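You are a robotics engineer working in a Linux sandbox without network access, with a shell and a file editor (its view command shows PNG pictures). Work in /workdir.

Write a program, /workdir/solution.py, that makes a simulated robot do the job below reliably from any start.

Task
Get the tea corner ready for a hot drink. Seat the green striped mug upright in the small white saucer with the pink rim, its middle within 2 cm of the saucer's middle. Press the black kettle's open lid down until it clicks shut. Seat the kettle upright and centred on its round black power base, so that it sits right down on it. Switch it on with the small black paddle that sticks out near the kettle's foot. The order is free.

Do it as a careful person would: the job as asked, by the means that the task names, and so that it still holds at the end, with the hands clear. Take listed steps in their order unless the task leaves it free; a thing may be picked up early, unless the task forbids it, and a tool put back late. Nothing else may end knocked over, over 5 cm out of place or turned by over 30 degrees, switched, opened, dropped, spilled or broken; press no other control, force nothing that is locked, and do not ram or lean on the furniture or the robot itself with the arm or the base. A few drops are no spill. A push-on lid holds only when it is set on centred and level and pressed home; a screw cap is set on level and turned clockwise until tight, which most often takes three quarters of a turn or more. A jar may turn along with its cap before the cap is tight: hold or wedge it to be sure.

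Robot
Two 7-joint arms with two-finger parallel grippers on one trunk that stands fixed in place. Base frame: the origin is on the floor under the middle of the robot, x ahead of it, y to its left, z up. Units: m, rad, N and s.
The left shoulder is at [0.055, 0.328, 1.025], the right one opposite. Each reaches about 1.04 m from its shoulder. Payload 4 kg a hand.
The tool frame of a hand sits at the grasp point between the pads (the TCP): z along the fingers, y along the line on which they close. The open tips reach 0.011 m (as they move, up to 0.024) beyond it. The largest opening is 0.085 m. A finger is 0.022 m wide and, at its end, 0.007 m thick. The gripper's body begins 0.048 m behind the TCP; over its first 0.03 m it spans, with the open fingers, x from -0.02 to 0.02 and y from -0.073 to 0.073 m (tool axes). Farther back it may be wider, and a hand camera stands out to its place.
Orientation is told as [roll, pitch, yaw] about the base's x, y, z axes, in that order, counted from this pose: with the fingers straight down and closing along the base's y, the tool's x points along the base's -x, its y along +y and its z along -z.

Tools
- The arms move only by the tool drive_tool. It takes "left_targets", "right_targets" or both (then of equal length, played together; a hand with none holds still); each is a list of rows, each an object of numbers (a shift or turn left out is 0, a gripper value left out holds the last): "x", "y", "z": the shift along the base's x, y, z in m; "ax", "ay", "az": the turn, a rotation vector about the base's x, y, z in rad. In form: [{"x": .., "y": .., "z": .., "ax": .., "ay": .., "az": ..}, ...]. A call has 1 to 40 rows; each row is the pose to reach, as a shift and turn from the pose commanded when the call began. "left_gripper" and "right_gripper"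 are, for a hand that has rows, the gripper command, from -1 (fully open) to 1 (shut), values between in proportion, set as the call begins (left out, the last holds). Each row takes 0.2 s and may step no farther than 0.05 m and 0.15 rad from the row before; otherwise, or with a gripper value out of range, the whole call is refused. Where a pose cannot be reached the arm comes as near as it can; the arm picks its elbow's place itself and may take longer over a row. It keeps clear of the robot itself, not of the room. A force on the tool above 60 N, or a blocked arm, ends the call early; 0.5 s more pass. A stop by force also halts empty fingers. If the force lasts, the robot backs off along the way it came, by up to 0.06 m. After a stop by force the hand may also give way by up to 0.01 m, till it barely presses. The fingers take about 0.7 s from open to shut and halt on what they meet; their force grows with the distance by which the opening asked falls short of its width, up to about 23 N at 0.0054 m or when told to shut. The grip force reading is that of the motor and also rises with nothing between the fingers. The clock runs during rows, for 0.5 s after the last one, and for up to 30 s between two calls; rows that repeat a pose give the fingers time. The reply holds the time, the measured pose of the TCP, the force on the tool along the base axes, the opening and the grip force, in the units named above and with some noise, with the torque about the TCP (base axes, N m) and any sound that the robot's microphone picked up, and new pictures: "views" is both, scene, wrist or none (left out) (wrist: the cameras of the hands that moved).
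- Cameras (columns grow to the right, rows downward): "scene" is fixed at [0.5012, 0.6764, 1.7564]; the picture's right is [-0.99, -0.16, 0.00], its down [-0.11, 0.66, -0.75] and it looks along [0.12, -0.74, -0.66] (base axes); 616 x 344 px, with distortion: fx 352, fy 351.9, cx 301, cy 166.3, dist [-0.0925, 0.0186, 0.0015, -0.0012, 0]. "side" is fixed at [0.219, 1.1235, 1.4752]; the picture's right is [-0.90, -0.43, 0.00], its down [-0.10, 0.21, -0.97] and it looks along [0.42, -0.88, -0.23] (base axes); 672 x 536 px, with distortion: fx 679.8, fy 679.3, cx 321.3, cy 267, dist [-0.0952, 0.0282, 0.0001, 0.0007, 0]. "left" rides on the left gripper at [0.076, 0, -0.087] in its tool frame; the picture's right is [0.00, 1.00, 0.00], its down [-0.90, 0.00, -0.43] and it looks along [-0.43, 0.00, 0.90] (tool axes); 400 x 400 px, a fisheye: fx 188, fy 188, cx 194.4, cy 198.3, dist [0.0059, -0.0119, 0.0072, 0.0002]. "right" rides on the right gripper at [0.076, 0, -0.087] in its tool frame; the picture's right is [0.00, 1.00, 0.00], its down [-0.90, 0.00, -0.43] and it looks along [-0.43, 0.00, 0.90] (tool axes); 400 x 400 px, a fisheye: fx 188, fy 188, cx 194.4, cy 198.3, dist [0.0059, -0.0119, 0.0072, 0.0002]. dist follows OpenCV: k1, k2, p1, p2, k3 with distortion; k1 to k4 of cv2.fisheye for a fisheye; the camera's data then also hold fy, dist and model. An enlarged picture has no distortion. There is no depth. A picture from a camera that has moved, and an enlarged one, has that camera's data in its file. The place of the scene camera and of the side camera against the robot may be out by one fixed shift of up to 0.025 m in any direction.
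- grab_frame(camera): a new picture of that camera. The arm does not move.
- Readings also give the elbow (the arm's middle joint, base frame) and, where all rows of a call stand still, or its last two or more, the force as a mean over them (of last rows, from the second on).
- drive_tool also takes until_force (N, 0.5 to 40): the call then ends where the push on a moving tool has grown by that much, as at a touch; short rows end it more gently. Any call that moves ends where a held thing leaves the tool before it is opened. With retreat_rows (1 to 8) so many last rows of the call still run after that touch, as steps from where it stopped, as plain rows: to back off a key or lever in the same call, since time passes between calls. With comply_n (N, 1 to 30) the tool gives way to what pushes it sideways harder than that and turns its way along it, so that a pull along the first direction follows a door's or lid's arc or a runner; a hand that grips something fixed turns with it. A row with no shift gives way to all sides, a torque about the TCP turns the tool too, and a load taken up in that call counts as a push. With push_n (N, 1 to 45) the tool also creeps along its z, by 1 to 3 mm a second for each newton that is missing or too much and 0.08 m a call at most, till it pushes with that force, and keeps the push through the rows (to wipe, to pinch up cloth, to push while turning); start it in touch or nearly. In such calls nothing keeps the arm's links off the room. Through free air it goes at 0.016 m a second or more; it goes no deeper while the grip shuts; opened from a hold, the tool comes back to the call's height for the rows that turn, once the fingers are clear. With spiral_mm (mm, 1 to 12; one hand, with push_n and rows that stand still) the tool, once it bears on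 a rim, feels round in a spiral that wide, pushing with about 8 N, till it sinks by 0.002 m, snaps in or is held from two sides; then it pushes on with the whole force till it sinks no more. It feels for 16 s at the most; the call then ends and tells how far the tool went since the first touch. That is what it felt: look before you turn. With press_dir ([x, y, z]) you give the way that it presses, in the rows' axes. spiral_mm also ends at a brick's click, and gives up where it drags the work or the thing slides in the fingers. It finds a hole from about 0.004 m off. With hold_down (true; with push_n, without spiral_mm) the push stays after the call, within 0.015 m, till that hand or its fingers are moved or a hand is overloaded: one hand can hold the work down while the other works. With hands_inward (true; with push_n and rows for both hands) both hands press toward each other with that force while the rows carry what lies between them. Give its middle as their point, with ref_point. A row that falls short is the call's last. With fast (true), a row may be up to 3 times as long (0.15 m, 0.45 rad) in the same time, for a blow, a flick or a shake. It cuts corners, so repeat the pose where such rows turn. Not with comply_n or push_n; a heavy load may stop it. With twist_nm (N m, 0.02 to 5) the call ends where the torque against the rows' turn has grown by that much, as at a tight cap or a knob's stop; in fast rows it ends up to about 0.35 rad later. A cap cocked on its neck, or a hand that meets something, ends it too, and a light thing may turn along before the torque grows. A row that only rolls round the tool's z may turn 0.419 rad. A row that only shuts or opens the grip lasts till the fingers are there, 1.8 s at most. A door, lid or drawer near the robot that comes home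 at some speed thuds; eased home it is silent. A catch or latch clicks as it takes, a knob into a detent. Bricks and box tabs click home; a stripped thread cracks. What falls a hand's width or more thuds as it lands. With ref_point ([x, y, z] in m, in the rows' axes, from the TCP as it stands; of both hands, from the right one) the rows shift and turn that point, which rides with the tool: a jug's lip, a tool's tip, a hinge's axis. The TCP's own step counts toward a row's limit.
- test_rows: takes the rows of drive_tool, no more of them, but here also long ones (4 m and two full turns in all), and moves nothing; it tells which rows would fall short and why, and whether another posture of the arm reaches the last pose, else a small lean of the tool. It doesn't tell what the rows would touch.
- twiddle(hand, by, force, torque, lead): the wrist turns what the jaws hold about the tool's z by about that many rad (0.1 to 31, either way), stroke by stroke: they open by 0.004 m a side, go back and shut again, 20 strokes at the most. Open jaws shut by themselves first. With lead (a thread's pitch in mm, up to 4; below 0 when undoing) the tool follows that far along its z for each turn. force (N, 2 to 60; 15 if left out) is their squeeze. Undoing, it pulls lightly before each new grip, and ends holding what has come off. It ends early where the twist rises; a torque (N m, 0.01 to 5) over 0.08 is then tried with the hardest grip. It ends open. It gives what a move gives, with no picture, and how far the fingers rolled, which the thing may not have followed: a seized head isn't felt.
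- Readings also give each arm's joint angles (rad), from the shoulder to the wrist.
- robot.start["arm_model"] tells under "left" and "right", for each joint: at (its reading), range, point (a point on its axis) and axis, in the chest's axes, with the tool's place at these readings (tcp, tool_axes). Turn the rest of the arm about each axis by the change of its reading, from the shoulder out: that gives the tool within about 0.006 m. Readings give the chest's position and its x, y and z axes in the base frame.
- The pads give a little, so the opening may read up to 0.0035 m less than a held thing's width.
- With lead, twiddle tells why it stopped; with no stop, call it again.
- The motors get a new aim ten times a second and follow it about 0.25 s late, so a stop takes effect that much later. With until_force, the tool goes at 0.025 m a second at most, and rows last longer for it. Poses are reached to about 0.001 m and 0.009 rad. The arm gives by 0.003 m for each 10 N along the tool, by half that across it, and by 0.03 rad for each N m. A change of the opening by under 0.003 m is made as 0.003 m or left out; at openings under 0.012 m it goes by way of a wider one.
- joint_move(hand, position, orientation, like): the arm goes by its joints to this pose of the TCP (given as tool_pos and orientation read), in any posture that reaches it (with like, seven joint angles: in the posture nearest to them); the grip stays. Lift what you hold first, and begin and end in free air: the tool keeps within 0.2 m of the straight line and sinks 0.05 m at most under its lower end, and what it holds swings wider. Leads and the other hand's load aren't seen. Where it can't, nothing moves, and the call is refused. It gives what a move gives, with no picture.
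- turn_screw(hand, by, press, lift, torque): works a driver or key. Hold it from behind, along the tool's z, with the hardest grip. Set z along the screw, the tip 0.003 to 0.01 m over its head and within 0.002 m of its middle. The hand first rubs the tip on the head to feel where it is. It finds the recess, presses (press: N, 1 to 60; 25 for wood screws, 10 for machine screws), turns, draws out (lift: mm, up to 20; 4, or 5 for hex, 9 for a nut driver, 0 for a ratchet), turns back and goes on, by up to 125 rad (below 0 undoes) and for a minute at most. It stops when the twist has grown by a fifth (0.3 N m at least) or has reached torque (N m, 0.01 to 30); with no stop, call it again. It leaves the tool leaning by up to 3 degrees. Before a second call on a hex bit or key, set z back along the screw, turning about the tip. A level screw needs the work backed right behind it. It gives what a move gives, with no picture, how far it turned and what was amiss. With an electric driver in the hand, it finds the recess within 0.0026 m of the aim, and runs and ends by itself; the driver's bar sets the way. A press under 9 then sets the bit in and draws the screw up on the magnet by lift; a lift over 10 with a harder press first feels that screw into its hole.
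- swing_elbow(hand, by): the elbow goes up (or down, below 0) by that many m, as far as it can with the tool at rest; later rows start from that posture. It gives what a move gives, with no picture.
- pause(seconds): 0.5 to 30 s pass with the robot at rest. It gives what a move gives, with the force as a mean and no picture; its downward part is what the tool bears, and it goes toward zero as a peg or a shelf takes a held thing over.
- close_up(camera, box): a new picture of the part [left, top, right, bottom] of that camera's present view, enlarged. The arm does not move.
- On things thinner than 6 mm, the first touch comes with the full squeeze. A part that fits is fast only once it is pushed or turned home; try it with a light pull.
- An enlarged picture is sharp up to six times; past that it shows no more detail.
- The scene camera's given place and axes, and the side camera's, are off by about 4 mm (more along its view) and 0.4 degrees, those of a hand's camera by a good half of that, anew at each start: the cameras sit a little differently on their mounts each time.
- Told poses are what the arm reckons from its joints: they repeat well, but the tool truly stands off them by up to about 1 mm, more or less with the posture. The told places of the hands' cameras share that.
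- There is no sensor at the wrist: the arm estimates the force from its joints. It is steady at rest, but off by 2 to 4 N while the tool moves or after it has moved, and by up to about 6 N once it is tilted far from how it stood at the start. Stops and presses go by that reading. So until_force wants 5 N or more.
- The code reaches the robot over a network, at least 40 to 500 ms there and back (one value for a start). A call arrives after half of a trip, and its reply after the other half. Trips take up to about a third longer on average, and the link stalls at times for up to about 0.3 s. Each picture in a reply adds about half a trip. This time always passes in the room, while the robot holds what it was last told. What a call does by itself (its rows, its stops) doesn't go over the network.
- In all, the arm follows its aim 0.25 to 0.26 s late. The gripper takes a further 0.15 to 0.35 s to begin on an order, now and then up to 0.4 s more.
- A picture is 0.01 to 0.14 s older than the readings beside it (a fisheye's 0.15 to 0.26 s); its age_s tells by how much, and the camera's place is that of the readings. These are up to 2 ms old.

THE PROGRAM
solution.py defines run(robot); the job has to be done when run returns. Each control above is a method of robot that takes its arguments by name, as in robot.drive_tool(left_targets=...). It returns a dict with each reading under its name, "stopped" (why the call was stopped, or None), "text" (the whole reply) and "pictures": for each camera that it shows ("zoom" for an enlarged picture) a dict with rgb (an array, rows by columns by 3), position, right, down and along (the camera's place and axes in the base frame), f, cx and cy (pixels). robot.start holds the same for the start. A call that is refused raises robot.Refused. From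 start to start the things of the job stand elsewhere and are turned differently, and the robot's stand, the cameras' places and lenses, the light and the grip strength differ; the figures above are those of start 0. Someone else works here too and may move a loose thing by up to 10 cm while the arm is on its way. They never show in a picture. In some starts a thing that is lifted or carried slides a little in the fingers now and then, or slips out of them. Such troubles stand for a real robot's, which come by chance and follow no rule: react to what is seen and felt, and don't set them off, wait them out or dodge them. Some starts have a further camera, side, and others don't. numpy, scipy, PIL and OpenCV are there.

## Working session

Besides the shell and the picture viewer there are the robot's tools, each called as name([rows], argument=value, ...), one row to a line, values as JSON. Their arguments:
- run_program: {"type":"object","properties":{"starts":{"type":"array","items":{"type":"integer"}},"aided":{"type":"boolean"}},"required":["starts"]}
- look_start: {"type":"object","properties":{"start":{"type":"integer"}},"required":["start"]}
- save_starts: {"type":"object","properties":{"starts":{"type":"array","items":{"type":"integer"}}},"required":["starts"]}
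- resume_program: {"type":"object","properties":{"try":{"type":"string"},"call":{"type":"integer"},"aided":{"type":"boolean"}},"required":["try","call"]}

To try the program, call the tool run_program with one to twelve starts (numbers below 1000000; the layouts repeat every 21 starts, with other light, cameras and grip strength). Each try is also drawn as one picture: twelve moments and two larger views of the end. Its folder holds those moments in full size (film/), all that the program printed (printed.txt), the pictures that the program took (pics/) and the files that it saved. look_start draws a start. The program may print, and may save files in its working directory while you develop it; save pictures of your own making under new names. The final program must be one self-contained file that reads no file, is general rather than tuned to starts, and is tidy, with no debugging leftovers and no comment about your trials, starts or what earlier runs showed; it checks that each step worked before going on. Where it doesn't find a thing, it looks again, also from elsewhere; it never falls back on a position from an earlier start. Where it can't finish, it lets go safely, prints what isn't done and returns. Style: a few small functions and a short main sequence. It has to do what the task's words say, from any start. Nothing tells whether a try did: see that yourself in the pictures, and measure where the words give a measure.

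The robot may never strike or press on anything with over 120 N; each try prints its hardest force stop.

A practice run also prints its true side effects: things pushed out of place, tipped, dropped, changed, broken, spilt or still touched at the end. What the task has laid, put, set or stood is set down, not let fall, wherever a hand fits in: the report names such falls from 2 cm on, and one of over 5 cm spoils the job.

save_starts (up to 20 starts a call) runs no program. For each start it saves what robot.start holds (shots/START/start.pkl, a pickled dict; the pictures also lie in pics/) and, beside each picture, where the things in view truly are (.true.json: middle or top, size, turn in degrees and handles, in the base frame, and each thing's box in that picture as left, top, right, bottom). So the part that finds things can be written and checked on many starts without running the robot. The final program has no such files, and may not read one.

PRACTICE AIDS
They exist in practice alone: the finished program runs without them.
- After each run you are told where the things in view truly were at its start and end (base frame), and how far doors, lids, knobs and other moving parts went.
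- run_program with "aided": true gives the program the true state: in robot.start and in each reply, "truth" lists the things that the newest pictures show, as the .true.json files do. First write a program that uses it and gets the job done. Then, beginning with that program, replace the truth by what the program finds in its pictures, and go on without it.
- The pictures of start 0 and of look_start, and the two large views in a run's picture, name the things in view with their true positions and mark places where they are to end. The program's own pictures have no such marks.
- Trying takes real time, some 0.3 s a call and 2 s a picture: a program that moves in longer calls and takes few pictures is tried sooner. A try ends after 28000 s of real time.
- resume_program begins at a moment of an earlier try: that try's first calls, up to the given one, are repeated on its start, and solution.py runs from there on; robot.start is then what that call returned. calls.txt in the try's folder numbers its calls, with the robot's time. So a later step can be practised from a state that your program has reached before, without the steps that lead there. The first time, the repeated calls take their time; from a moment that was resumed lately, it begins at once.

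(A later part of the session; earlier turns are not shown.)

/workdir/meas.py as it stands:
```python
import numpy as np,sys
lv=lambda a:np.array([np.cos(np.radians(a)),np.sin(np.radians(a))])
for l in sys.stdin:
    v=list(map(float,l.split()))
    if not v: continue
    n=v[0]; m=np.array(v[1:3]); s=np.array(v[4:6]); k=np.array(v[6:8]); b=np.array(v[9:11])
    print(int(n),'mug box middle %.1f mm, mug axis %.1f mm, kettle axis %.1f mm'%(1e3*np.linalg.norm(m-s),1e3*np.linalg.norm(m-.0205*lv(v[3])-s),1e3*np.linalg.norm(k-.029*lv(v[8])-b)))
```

run_program(starts=[4001,4002,4003,4004,4005,4006,4007,4008,4009,4010,4011,4012])

```text
start 4001: the program ran to its end; ended at 337 s after 172 calls; force stops 0; side effects: none; picture: runs/052_start4001/film.png
truly, at the start (base frame, m): green mug middle [0.632, 0.259, 0.993], turned 180.0 degrees; rose saucer middle [0.675, 0.098, 0.955], turned 82.0 degrees; kettle lid middle [0.628, -0.11, 1.209], turned to 81.9 degrees (shut 0.0, open 82.0); kettle middle [0.649, -0.103, 1.047], turned -163.0 degrees; kettle base top [0.839, -0.343, 0.962], turned -168.0 degrees; kettle switch middle [0.599, -0.021, 0.967], turned to -0.0 degrees (shut 0.0, open 14.0)
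truly, at the end (base frame, m): green mug middle [0.659, 0.109, 1.0], turned 143.0 degrees; rose saucer middle [0.674, 0.098, 0.955], turned 81.0 degrees; kettle lid middle [0.835, -0.343, 1.17], turned to -0.0 degrees (shut 0.0, open 82.0); kettle middle [0.811, -0.334, 1.063], turned 160.0 degrees; kettle base top [0.839, -0.343, 0.962], turned -169.0 degrees; kettle switch middle [0.821, -0.239, 0.974], turned to 14.0 degrees (shut 0.0, open 14.0)
truly, parts that move: kettle lid turns from 0 (shut) to 82 (open) degrees: 81.9 at the start, -0 to 81.9 on the way, -0 at the end; kettle switch turns from 0 (shut) to 14 (open) degrees: -0 at the start, -0 to 14 on the way, 14 at the end; pull-out table slides from 0 (shut) to 340 (open) mm: 0 at the start, 0 to 0 on the way, 0 at the end; egg cup drawer slides from 0 (shut) to 350 (open) mm: 0 at the start, 0 to 0 on the way, 0 at the end; odds drawer slides from 0 (shut) to 350 (open) mm: 0 at the start, 0 to 0 on the way, 0 at the end; tea box lid turns from 0 (shut) to 92 (open) degrees: -0 at the start, -0 to -0 on the way, -0 at the end
The tea corner is ready.

start 4002: the program ran to its end; ended at 265 s after 173 calls; force stops 0; side effects: none; picture: runs/052_start4002/film.png
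truly, at the start (base frame, m): green mug middle [0.766, 0.367, 0.993], turned 180.0 degrees; rose saucer middle [0.582, 0.141, 0.955], turned -23.0 degrees; kettle lid middle [0.6, -0.089, 1.209], turned to 81.9 degrees (shut 0.0, open 82.0); kettle middle [0.622, -0.085, 1.047], turned -171.0 degrees; kettle base top [0.672, -0.369, 0.962], turned -117.0 degrees; kettle switch middle [0.584, 0.003, 0.967], turned to -0.0 degrees (shut 0.0, open 14.0); kettle base middle [0.672, -0.369, 0.956], turned -47.0 degrees
truly, at the end (base frame, m): green mug middle [0.579, 0.159, 1.0], turned 98.0 degrees; rose saucer middle [0.582, 0.141, 0.955], turned -23.0 degrees; kettle lid middle [0.67, -0.371, 1.17], turned to -0.0 degrees (shut 0.0, open 82.0); kettle middle [0.646, -0.363, 1.063], turned 161.0 degrees; kettle base top [0.672, -0.369, 0.962], turned -117.0 degrees; kettle switch middle [0.653, -0.268, 0.974], turned to 14.0 degrees (shut 0.0, open 14.0); kettle base middle [0.672, -0.369, 0.956], turned -47.0 degrees
truly, parts that move: kettle lid turns from 0 (shut) to 82 (open) degrees: 81.9 at the start, -0 to 81.9 on the way, -0 at the end; kettle switch turns from 0 (shut) to 14 (open) degrees: -0 at the start, -0 to 14 on the way, 14 at the end; pull-out table slides from 0 (shut) to 340 (open) mm: 0 at the start, 0 to 0 on the way, 0 at the end; egg cup drawer slides from 0 (shut) to 350 (open) mm: 0 at the start, 0 to 0 on the way, 0 at the end; odds drawer slides from 0 (shut) to 350 (open) mm: 0 at the start, 0 to 0 on the way, 0 at the end; tea box lid turns from 0 (shut) to 92 (open) degrees: -0 at the start, -0 to -0 on the way, -0 at the end; left microwave door turns from 0 (shut) to 100 (open) degrees: 0 at the start, 0 to 0 on the way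, 0 at the end; bread bin lid turns from 0 (shut) to 78 (open) degrees: -0 at the start, -0 to -0 on the way, -0 at the end
The tea corner is ready.

start 4003: the program ran to its end; ended at 273 s after 195 calls; force stops 0; side effects: none; picture: runs/052_start4003/film.png
truly, at the start (base frame, m): green mug middle [0.604, 0.279, 0.993], turned 180.0 degrees; rose saucer middle [0.789, -0.009, 0.955], turned 170.0 degrees; kettle lid middle [0.569, 0.009, 1.209], turned to 81.9 degrees (shut 0.0, open 82.0); kettle middle [0.571, -0.013, 1.047], turned 94.0 degrees; kettle base top [0.664, -0.364, 0.962], turned -144.0 degrees; kettle switch middle [0.662, 0.018, 0.967], turned to -0.0 degrees (shut 0.0, open 14.0); kettle base middle [0.664, -0.364, 0.956], turned -74.0 degrees
truly, at the end (base frame, m): green mug middle [0.774, 0.001, 1.0], turned 145.0 degrees; rose saucer middle [0.789, -0.009, 0.955], turned 170.0 degrees; kettle lid middle [0.662, -0.368, 1.17], turned to -0.0 degrees (shut 0.0, open 82.0); kettle middle [0.638, -0.359, 1.063], turned 161.0 degrees; kettle base top [0.664, -0.364, 0.962], turned -144.0 degrees; kettle switch middle [0.646, -0.264, 0.974], turned to 14.0 degrees (shut 0.0, open 14.0); kettle base middle [0.664, -0.364, 0.956], turned -74.0 degrees
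truly, parts that move: kettle lid turns from 0 (shut) to 82 (open) degrees: 81.9 at the start, -0 to 81.9 on the way, -0 at the end; kettle switch turns from 0 (shut) to 14 (open) degrees: -0 at the start, -0 to 14 on the way, 14 at the end; pull-out table slides from 0 (shut) to 340 (open) mm: 0 at the start, 0 to 0 on the way, 0 at the end; odds drawer slides from 0 (shut) to 350 (open) mm: 0 at the start, 0 to 0 on the way, 0 at the end; egg cup drawer slides from 0 (shut) to 350 (open) mm: 0 at the start, 0 to 0 on the way, 0 at the end; tea box lid turns from 0 (shut) to 92 (open) degrees: -0 at the start, -0 to -0 on the way, -0 at the end; bread bin lid turns from 0 (shut) to 78 (open) degrees: -0 at the start, -0 to -0 on the way, -0 at the end; cutlery drawer slides from 0 (shut) to 350 (open) mm: 0 at the start, 0 to 0 on the way, 0 at the end
The tea corner is ready.

start 4004: the program ran to its end; ended at 322 s after 174 calls; force stops 0; side effects: none; picture: runs/052_start4004/film.png
truly, at the start (base frame, m): green mug middle [0.564, 0.38, 0.993], turned 180.0 degrees; rose saucer middle [0.666, 0.087, 0.955], turned -14.0 degrees; kettle lid middle [0.625, -0.072, 1.209], turned to 81.9 degrees (shut 0.0, open 82.0); kettle middle [0.647, -0.072, 1.047], turned 179.0 degrees; kettle base top [0.673, -0.36, 0.962], turned -116.0 degrees; kettle switch middle [0.625, 0.021, 0.967], turned to -0.0 degrees (shut 0.0, open 14.0); kettle base middle [0.673, -0.36, 0.956], turned -46.0 degrees
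truly, at the end (base frame, m): green mug middle [0.652, 0.098, 1.0], turned 145.0 degrees; rose saucer middle [0.666, 0.087, 0.955], turned -14.0 degrees; kettle lid middle [0.67, -0.361, 1.17], turned to -0.0 degrees (shut 0.0, open 82.0); kettle middle [0.646, -0.352, 1.063], turned 160.0 degrees; kettle base top [0.673, -0.36, 0.962], turned -116.0 degrees; kettle switch middle [0.656, -0.257, 0.974], turned to 14.0 degrees (shut 0.0, open 14.0); kettle base middle [0.673, -0.36, 0.956], turned -46.0 degrees
truly, parts that move: kettle lid turns from 0 (shut) to 82 (open) degrees: 81.9 at the start, -0 to 81.9 on the way, -0 at the end; kettle switch turns from 0 (shut) to 14 (open) degrees: -0 at the start, -0 to 14 on the way, 14 at the end; pull-out table slides from 0 (shut) to 340 (open) mm: 0 at the start, 0 to 0 on the way, 0 at the end; egg cup drawer slides from 0 (shut) to 350 (open) mm: 0 at the start, 0 to 0 on the way, 0 at the end; odds drawer slides from 0 (shut) to 350 (open) mm: 0 at the start, 0 to 0 on the way, 0 at the end; tea box lid turns from 0 (shut) to 92 (open) degrees: -0 at the start, -0 to -0 on the way, -0 at the end; bread bin lid turns from 0 (shut) to 78 (open) degrees: -0 at the start, -0 to -0 on the way, -0 at the end; cutlery drawer slides from 0 (shut) to 350 (open) mm: 0 at the start, 0 to 0 on the way, 0 at the end
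The tea corner is ready.

start 4005: the program ran to its end; ended at 308 s after 185 calls; force stops 0; side effects: none; picture: runs/052_start4005/film.png
truly, at the start (base frame, m): green mug middle [0.545, 0.483, 0.993], turned 180.0 degrees; rose saucer middle [0.767, 0.211, 0.955], turned 25.0 degrees; kettle lid middle [0.562, -0.049, 1.209], turned to 81.9 degrees (shut 0.0, open 82.0); kettle middle [0.56, -0.071, 1.047], turned 83.0 degrees; kettle base top [0.641, -0.334, 0.962], turned -118.0 degrees; kettle switch middle [0.655, -0.059, 0.967], turned to -0.0 degrees (shut 0.0, open 14.0); kettle base middle [0.641, -0.334, 0.956], turned -48.0 degrees
truly, at the end (base frame, m): green mug middle [0.761, 0.229, 1.0], turned 105.0 degrees; rose saucer middle [0.766, 0.211, 0.955], turned 25.0 degrees; kettle lid middle [0.638, -0.331, 1.17], turned to -0.0 degrees (shut 0.0, open 82.0); kettle middle [0.614, -0.322, 1.063], turned 161.0 degrees; kettle base top [0.641, -0.334, 0.962], turned -118.0 degrees; kettle switch middle [0.622, -0.227, 0.974], turned to 14.0 degrees (shut 0.0, open 14.0); kettle base middle [0.641, -0.334, 0.956], turned -48.0 degrees
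truly, parts that move: kettle lid turns from 0 (shut) to 82 (open) degrees: 81.9 at the start, -0 to 81.9 on the way, -0 at the end; kettle switch turns from 0 (shut) to 14 (open) degrees: -0 at the start, -0 to 14 on the way, 14 at the end; pull-out table slides from 0 (shut) to 340 (open) mm: 0 at the start, 0 to 0 on the way, 0 at the end; odds drawer slides from 0 (shut) to 350 (open) mm: 0 at the start, 0 to 0 on the way, 0 at the end; egg cup drawer slides from 0 (shut) to 350 (open) mm: 0 at the start, 0 to 0 on the way, 0 at the end; bread bin lid turns from 0 (shut) to 78 (open) degrees: -0 at the start, -0 to -0 on the way, -0 at the end; cutlery drawer slides from 0 (shut) to 350 (open) mm: 0 at the start, 0 to 0 on the way, 0 at the end; tea box lid turns from 0 (shut) to 92 (open) degrees: -0 at the start, -0 to -0 on the way, -0 at the end
Seat the mug in the saucer: the mug slid down in the fingers.
The tea corner is ready.

start 4006: the program ran to its end; ended at 284 s after 211 calls; force stops 0; side effects: none; picture: runs/052_start4006/film.png
truly, at the start (base frame, m): green mug middle [0.794, 0.398, 0.993], turned 180.0 degrees; rose saucer middle [0.857, 0.19, 0.955], turned 30.0 degrees; kettle lid middle [0.624, -0.019, 1.209], turned to 81.9 degrees (shut 0.0, open 82.0); kettle middle [0.641, -0.004, 1.047], turned -139.0 degrees; kettle base top [0.776, -0.26, 0.962], turned 12.0 degrees; kettle switch middle [0.562, 0.051, 0.967], turned to -0.0 degrees (shut 0.0, open 14.0); kettle base middle [0.776, -0.26, 0.956], turned 82.0 degrees
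truly, at the end (base frame, m): green mug middle [0.842, 0.2, 1.0], turned 145.0 degrees; rose saucer middle [0.857, 0.19, 0.955], turned 31.0 degrees; kettle lid middle [0.805, -0.259, 1.17], turned to -0.0 degrees (shut 0.0, open 82.0); kettle middle [0.788, -0.277, 1.063], turned -133.0 degrees; kettle base top [0.806, -0.254, 0.962], turned -11.0 degrees; kettle switch middle [0.704, -0.232, 0.974], turned to 14.0 degrees (shut 0.0, open 14.0)
truly, parts that move: kettle lid turns from 0 (shut) to 82 (open) degrees: 81.9 at the start, -0 to 81.9 on the way, -0 at the end; kettle switch turns from 0 (shut) to 14 (open) degrees: -0 at the start, -0 to 14 on the way, 14 at the end; pull-out table slides from 0 (shut) to 340 (open) mm: 0 at the start, 0 to 0 on the way, 0 at the end; odds drawer slides from 0 (shut) to 350 (open) mm: 0 at the start, 0 to 0 on the way, 0 at the end; egg cup drawer slides from 0 (shut) to 350 (open) mm: 0 at the start, 0 to 0 on the way, 0 at the end; tea box lid turns from 0 (shut) to 92 (open) degrees: -0 at the start, -0 to -0 on the way, -0 at the end; bread bin lid turns from 0 (shut) to 78 (open) degrees: -0 at the start, -0 to -0 on the way, -0 at the end; cutlery drawer slides from 0 (shut) to 350 (open) mm: 0 at the start, 0 to 0 on the way, 0 at the end
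The tea corner is ready.

start 4007: the program ran to its end; ended at 301 s after 199 calls; force stops 0; side effects: none; picture: runs/052_start4007/film.png
truly, at the start (base frame, m): green mug middle [0.759, 0.39, 0.993], turned 180.0 degrees; rose saucer middle [0.815, -0.026, 0.955], turned 0.0 degrees; kettle lid middle [0.628, -0.004, 1.209], turned to 81.9 degrees (shut 0.0, open 82.0); kettle middle [0.627, -0.026, 1.047], turned 87.0 degrees; kettle base top [0.731, -0.381, 0.962], turned -64.0 degrees; kettle switch middle [0.721, -0.007, 0.967], turned to -0.0 degrees (shut 0.0, open 14.0); kettle base middle [0.731, -0.381, 0.956], turned 6.0 degrees
truly, at the end (base frame, m): green mug middle [0.802, -0.013, 1.0], turned 136.0 degrees; rose saucer middle [0.815, -0.026, 0.955], turned 0.0 degrees; kettle lid middle [0.727, -0.381, 1.17], turned to -0.0 degrees (shut 0.0, open 82.0); kettle middle [0.703, -0.371, 1.063], turned 159.0 degrees; kettle base top [0.731, -0.381, 0.962], turned -64.0 degrees; kettle switch middle [0.714, -0.277, 0.974], turned to 14.0 degrees (shut 0.0, open 14.0); kettle base middle [0.731, -0.381, 0.956], turned 6.0 degrees
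truly, parts that move: kettle lid turns from 0 (shut) to 82 (open) degrees: 81.9 at the start, -0 to 81.9 on the way, -0 at the end; kettle switch turns from 0 (shut) to 14 (open) degrees: -0 at the start, -0 to 14 on the way, 14 at the end; pull-out table slides from 0 (shut) to 340 (open) mm: 0 at the start, 0 to 0 on the way, 0 at the end; strip lamp switch turns from 0 (shut) to 18 (open) degrees: 0 at the start, 0 to 0 on the way, 0 at the end; odds drawer slides from 0 (shut) to 350 (open) mm: 0 at the start, 0 to 0 on the way, 0 at the end; egg cup drawer slides from 0 (shut) to 350 (open) mm: 0 at the start, 0 to 0 on the way, 0 at the end; tea box lid turns from 0 (shut) to 92 (open) degrees: -0 at the start, -0 to -0 on the way, -0 at the end; left microwave door turns from 0 (shut) to 100 (open) degrees: 0 at the start, 0 to 0 on the way, 0 at the end
The tea corner is ready.

start 4008: the program ran to its end; ended at 304 s after 180 calls; force stops 0; side effects: none; picture: runs/052_start4008/film.png
truly, at the start (base frame, m): green mug middle [0.65, 0.397, 0.993], turned 180.0 degrees; rose saucer middle [0.747, 0.167, 0.955], turned -165.0 degrees; kettle lid middle [0.606, -0.103, 1.209], turned to 81.9 degrees (shut 0.0, open 82.0); kettle middle [0.623, -0.088, 1.047], turned -140.0 degrees; kettle base top [0.767, -0.397, 0.962], turned 90.0 degrees; kettle switch middle [0.544, -0.033, 0.967], turned to -0.0 degrees (shut 0.0, open 14.0); kettle base middle [0.767, -0.397, 0.956], turned 160.0 degrees
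truly, at the end (base frame, m): green mug middle [0.733, 0.18, 1.0], turned 137.0 degrees; rose saucer middle [0.747, 0.167, 0.955], turned -165.0 degrees; kettle lid middle [0.765, -0.401, 1.17], turned to -0.0 degrees (shut 0.0, open 82.0); kettle middle [0.748, -0.42, 1.063], turned -129.0 degrees; kettle base top [0.767, -0.397, 0.962], turned 90.0 degrees; kettle switch middle [0.662, -0.38, 0.974], turned to 14.0 degrees (shut 0.0, open 14.0)
truly, parts that move: kettle lid turns from 0 (shut) to 82 (open) degrees: 81.9 at the start, -0 to 81.9 on the way, -0 at the end; kettle switch turns from 0 (shut) to 14 (open) degrees: -0 at the start, -0 to 14 on the way, 14 at the end; pull-out table slides from 0 (shut) to 340 (open) mm: 0 at the start, 0 to 0 on the way, 0 at the end; strip lamp switch turns from 0 (shut) to 18 (open) degrees: 0 at the start, 0 to 0 on the way, 0 at the end; odds drawer slides from 0 (shut) to 350 (open) mm: 0 at the start, 0 to 0 on the way, 0 at the end; egg cup drawer slides from 0 (shut) to 350 (open) mm: 0 at the start, 0 to 0 on the way, 0 at the end; tea box lid turns from 0 (shut) to 92 (open) degrees: -0 at the start, -0 to -0 on the way, -0 at the end; bread bin lid turns from 0 (shut) to 78 (open) degrees: -0 at the start, -0 to -0 on the way, -0 at the end
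The tea corner is ready.

start 4009: the program ran to its end; ended at 312 s after 185 calls; force stops 0; side effects: none; picture: runs/052_start4009/film.png
truly, at the start (base frame, m): green mug middle [0.538, 0.323, 0.993], turned 180.0 degrees; rose saucer middle [0.746, 0.05, 0.955], turned -166.0 degrees; kettle lid middle [0.544, -0.08, 1.209], turned to 81.9 degrees (shut 0.0, open 82.0); kettle middle [0.566, -0.08, 1.047], turned 180.0 degrees; kettle base top [0.735, -0.416, 0.962], turned 39.0 degrees; kettle switch middle [0.542, 0.013, 0.967], turned to -0.0 degrees (shut 0.0, open 14.0); kettle base middle [0.735, -0.416, 0.956], turned 109.0 degrees
truly, at the end (base frame, m): green mug middle [0.74, 0.068, 1.0], turned 106.0 degrees; rose saucer middle [0.745, 0.05, 0.955], turned -166.0 degrees; kettle lid middle [0.733, -0.416, 1.17], turned to -0.0 degrees (shut 0.0, open 82.0); kettle middle [0.709, -0.407, 1.063], turned 161.0 degrees; kettle base top [0.735, -0.416, 0.962], turned 39.0 degrees; kettle switch middle [0.716, -0.312, 0.974], turned to 14.0 degrees (shut 0.0, open 14.0); kettle base middle [0.735, -0.416, 0.956], turned 109.0 degrees
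truly, parts that move: kettle lid turns from 0 (shut) to 82 (open) degrees: 81.9 at the start, -0 to 81.9 on the way, -0 at the end; kettle switch turns from 0 (shut) to 14 (open) degrees: -0 at the start, -0 to 14 on the way, 14 at the end; pull-out table slides from 0 (shut) to 340 (open) mm: 0 at the start, 0 to 0 on the way, 0 at the end; odds drawer slides from 0 (shut) to 350 (open) mm: 0 at the start, 0 to 0 on the way, 0 at the end; egg cup drawer slides from 0 (shut) to 350 (open) mm: 0 at the start, 0 to 0 on the way, 0 at the end; tea box lid turns from 0 (shut) to 92 (open) degrees: -0 at the start, -0 to -0 on the way, -0 at the end; bread bin lid turns from 0 (shut) to 78 (open) degrees: -0 at the start, -0 to -0 on the way, -0 at the end; cutlery drawer slides from 0 (shut) to 350 (open) mm: 0 at the start, 0 to 0 on the way, 0 at the end
Seat the mug in the saucer: the mug slid down in the fingers.
The tea corner is ready.

start 4010: the program ran to its end; ended at 315 s after 199 calls; force stops 0; side effects: none; picture: runs/052_start4010/film.png
truly, at the start (base frame, m): green mug middle [0.823, 0.279, 0.993], turned 180.0 degrees; rose saucer middle [0.769, 0.052, 0.955], turned 139.0 degrees; kettle lid middle [0.568, -0.155, 1.209], turned to 81.9 degrees (shut 0.0, open 82.0); kettle middle [0.568, -0.177, 1.047], turned 88.0 degrees; kettle base top [0.746, -0.42, 0.962], turned -150.0 degrees; kettle switch middle [0.662, -0.156, 0.967], turned to -0.0 degrees (shut 0.0, open 14.0); kettle base middle [0.746, -0.42, 0.956], turned -80.0 degrees
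truly, at the end (base frame, m): green mug middle [0.756, 0.065, 1.0], turned 132.0 degrees; rose saucer middle [0.768, 0.052, 0.955], turned 139.0 degrees; kettle lid middle [0.742, -0.416, 1.17], turned to -0.0 degrees (shut 0.0, open 82.0); kettle middle [0.719, -0.407, 1.063], turned 160.0 degrees; kettle base top [0.746, -0.42, 0.962], turned -150.0 degrees; kettle switch middle [0.727, -0.312, 0.974], turned to 14.0 degrees (shut 0.0, open 14.0)
truly, parts that move: kettle lid turns from 0 (shut) to 82 (open) degrees: 81.9 at the start, -0 to 81.9 on the way, -0 at the end; kettle switch turns from 0 (shut) to 14 (open) degrees: -0 at the start, -0 to 14 on the way, 14 at the end; pull-out table slides from 0 (shut) to 340 (open) mm: 0 at the start, 0 to 0 on the way, 0 at the end; odds drawer slides from 0 (shut) to 350 (open) mm: 0 at the start, 0 to 0 on the way, 0 at the end; egg cup drawer slides from 0 (shut) to 350 (open) mm: 0 at the start, 0 to 0 on the way, 0 at the end; tea box lid turns from 0 (shut) to 92 (open) degrees: -0 at the start, -0 to -0 on the way, -0 at the end; left microwave door turns from 0 (shut) to 100 (open) degrees: 0 at the start, 0 to 0 on the way, 0 at the end; bread bin lid turns from 0 (shut) to 78 (open) degrees: -0 at the start, -0 to -0 on the way, -0 at the end
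The tea corner is ready.

start 4011: the program ran to its end; ended at 286 s after 177 calls; force stops 0; side effects: none; picture: runs/052_start4011/film.png
truly, at the start (base frame, m): green mug middle [0.757, 0.305, 0.993], turned 180.0 degrees; rose saucer middle [0.761, 0.11, 0.955], turned 78.0 degrees; kettle lid middle [0.634, -0.06, 1.209], turned to 81.9 degrees (shut 0.0, open 82.0); kettle middle [0.657, -0.063, 1.047], turned 170.0 degrees; kettle base top [0.682, -0.449, 0.962], turned 103.0 degrees; kettle switch middle [0.648, 0.033, 0.967], turned to -0.0 degrees (shut 0.0, open 14.0); kettle base middle [0.682, -0.449, 0.956], turned 173.0 degrees
truly, at the end (base frame, m): green mug middle [0.749, 0.124, 1.0], turned 130.0 degrees; rose saucer middle [0.761, 0.11, 0.955], turned 78.0 degrees; kettle lid middle [0.677, -0.453, 1.17], turned to -0.0 degrees (shut 0.0, open 82.0); kettle middle [0.653, -0.444, 1.063], turned 160.0 degrees; kettle switch middle [0.662, -0.349, 0.974], turned to 14.0 degrees (shut 0.0, open 14.0); kettle base middle [0.682, -0.449, 0.956], turned 173.0 degrees
truly, parts that move: kettle lid turns from 0 (shut) to 82 (open) degrees: 81.9 at the start, -0 to 81.9 on the way, -0 at the end; kettle switch turns from 0 (shut) to 14 (open) degrees: -0 at the start, -0 to 14 on the way, 14 at the end; pull-out table slides from 0 (shut) to 340 (open) mm: 0 at the start, 0 to 0 on the way, 0 at the end; strip lamp switch turns from 0 (shut) to 18 (open) degrees: 0 at the start, 0 to 0 on the way, 0 at the end; egg cup drawer slides from 0 (shut) to 350 (open) mm: 0 at the start, 0 to 0 on the way, 0 at the end; odds drawer slides from 0 (shut) to 350 (open) mm: 0 at the start, 0 to 0 on the way, 0 at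 the end; tea box lid turns from 0 (shut) to 92 (open) degrees: -0 at the start, -0 to -0 on the way, -0 at the end; bread bin lid turns from 0 (shut) to 78 (open) degrees: -0 at the start, -0 to -0 on the way, -0 at the end
The tea corner is ready.

start 4012: the program ran to its end; ended at 328 s after 232 calls; force stops 0; side effects: none; picture: runs/052_start4012/film.png
truly, at the start (base frame, m): green mug middle [0.612, 0.385, 0.993], turned 180.0 degrees; rose saucer middle [0.716, 0.235, 0.955], turned -20.0 degrees; kettle lid middle [0.578, 0.036, 1.209], turned to 81.9 degrees (shut 0.0, open 82.0); kettle middle [0.6, 0.035, 1.047], turned 176.0 degrees; kettle base top [0.76, -0.209, 0.962], turned 127.0 degrees; kettle switch middle [0.582, 0.13, 0.967], turned to -0.0 degrees (shut 0.0, open 14.0); kettle base middle [0.76, -0.209, 0.956], turned -163.0 degrees
truly, at the end (base frame, m): green mug middle [0.702, 0.249, 1.0], turned 132.0 degrees; rose saucer middle [0.715, 0.235, 0.955], turned -20.0 degrees; kettle lid middle [0.757, -0.21, 1.17], turned to -0.0 degrees (shut 0.0, open 82.0); kettle middle [0.733, -0.201, 1.063], turned 160.0 degrees; kettle base top [0.76, -0.209, 0.962], turned 127.0 degrees; kettle switch middle [0.742, -0.106, 0.974], turned to 14.0 degrees (shut 0.0, open 14.0)
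truly, parts that move: kettle lid turns from 0 (shut) to 82 (open) degrees: 81.9 at the start, -0 to 81.9 on the way, -0 at the end; kettle switch turns from 0 (shut) to 14 (open) degrees: -0 at the start, -0 to 14 on the way, 14 at the end; pull-out table slides from 0 (shut) to 340 (open) mm: 0 at the start, 0 to 0 on the way, 0 at the end; strip lamp switch turns from 0 (shut) to 18 (open) degrees: 0 at the start, 0 to 0 on the way, 0 at the end; odds drawer slides from 0 (shut) to 350 (open) mm: 0 at the start, 0 to 0 on the way, 0 at the end; egg cup drawer slides from 0 (shut) to 350 (open) mm: 0 at the start, 0 to 0 on the way, 0 at the end; tea box lid turns from 0 (shut) to 92 (open) degrees: -0 at the start, -0 to -0 on the way, -0 at the end; bread bin lid turns from 0 (shut) to 78 (open) degrees: -0 at the start, -0 to -0 on the way, -0 at the end
Seat the mug in the saucer: the mug slid down in the fingers.
Seat the mug in the saucer: the mug slid down in the fingers.
The tea corner is ready.
```

```bash
cd /workdir && python meas.py <<'E'
4001 0.659 0.109 143 0.674 0.098 0.811 -0.334 160 0.839 -0.343
4002 0.579 0.159 98 0.582 0.141 0.646 -0.363 161 0.672 -0.369
4003 0.774 0.001 145 0.789 -0.009 0.638 -0.359 161 0.664 -0.364
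4004 0.652 0.098 145 0.666 0.087 0.646 -0.352 160 0.673 -0.36
4005 0.761 0.229 105 0.766 0.211 0.614 -0.322 161 0.641 -0.334
4006 0.842 0.2 145 0.857 0.19 0.788 -0.277 -133 0.806 -0.254
4007 0.802 -0.013 136 0.815 -0.026 0.703 -0.371 159 0.731 -0.381
4008 0.733 0.18 137 0.747 0.167 0.748 -0.42 -129 0.767 -0.397
4009 0.74 0.068 106 0.745 0.05 0.709 -0.407 161 0.735 -0.416
4010 0.756 0.065 132 0.768 0.052 0.719 -0.407 160 0.746 -0.42
4011 0.749 0.124 130 0.761 0.11 0.653 -0.444 160 0.682 -0.449
4012 0.702 0.249 132 0.715 0.235 0.733 -0.201 160 0.76 -0.209
E
cmp solution.py runs/052_start4012/solution.py && echo unchanged
```

```text
4001 mug box middle 18.6 mm, mug axis 1.9 mm, kettle axis 1.2 mm
4002 mug box middle 18.2 mm, mug axis 2.3 mm, kettle axis 3.7 mm
4003 mug box middle 18.0 mm, mug axis 2.5 mm, kettle axis 4.7 mm
4004 mug box middle 17.8 mm, mug axis 2.9 mm, kettle axis 1.9 mm
4005 mug box middle 18.7 mm, mug axis 1.8 mm, kettle axis 2.6 mm
4006 mug box middle 18.0 mm, mug axis 2.5 mm, kettle axis 2.5 mm
4007 mug box middle 18.4 mm, mug axis 2.1 mm, kettle axis 1.0 mm
4008 mug box middle 19.1 mm, mug axis 1.4 mm, kettle axis 0.9 mm
4009 mug box middle 18.7 mm, mug axis 1.8 mm, kettle axis 1.5 mm
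4010 mug box middle 17.7 mm, mug axis 2.8 mm, kettle axis 3.1 mm
4011 mug box middle 18.4 mm, mug axis 2.1 mm, kettle axis 5.2 mm
4012 mug box middle 19.1 mm, mug axis 1.4 mm, kettle axis 1.9 mm
unchanged
```

View /workdir/runs/052_start4012/film.png

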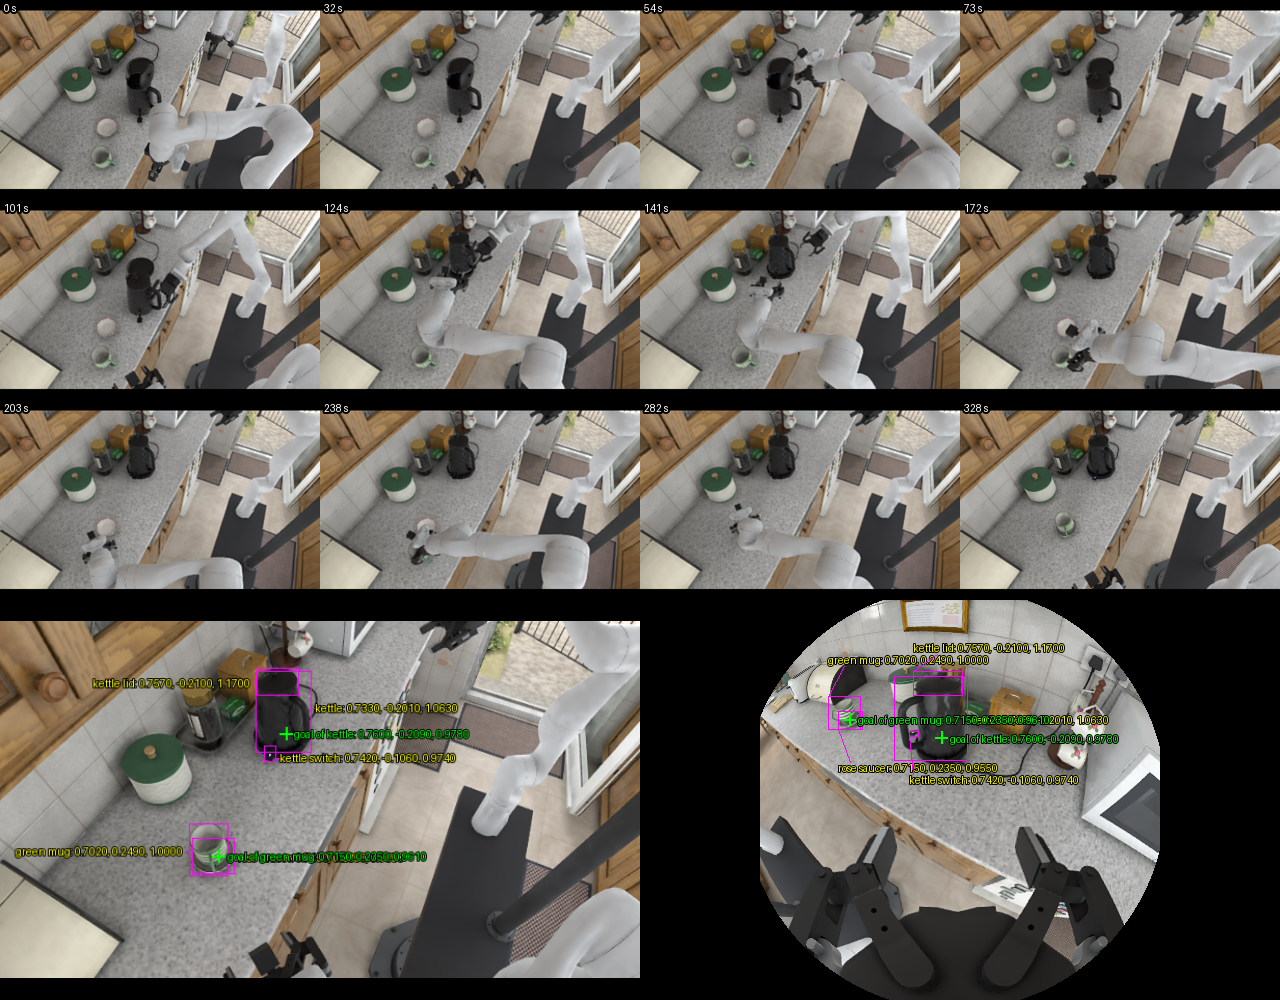

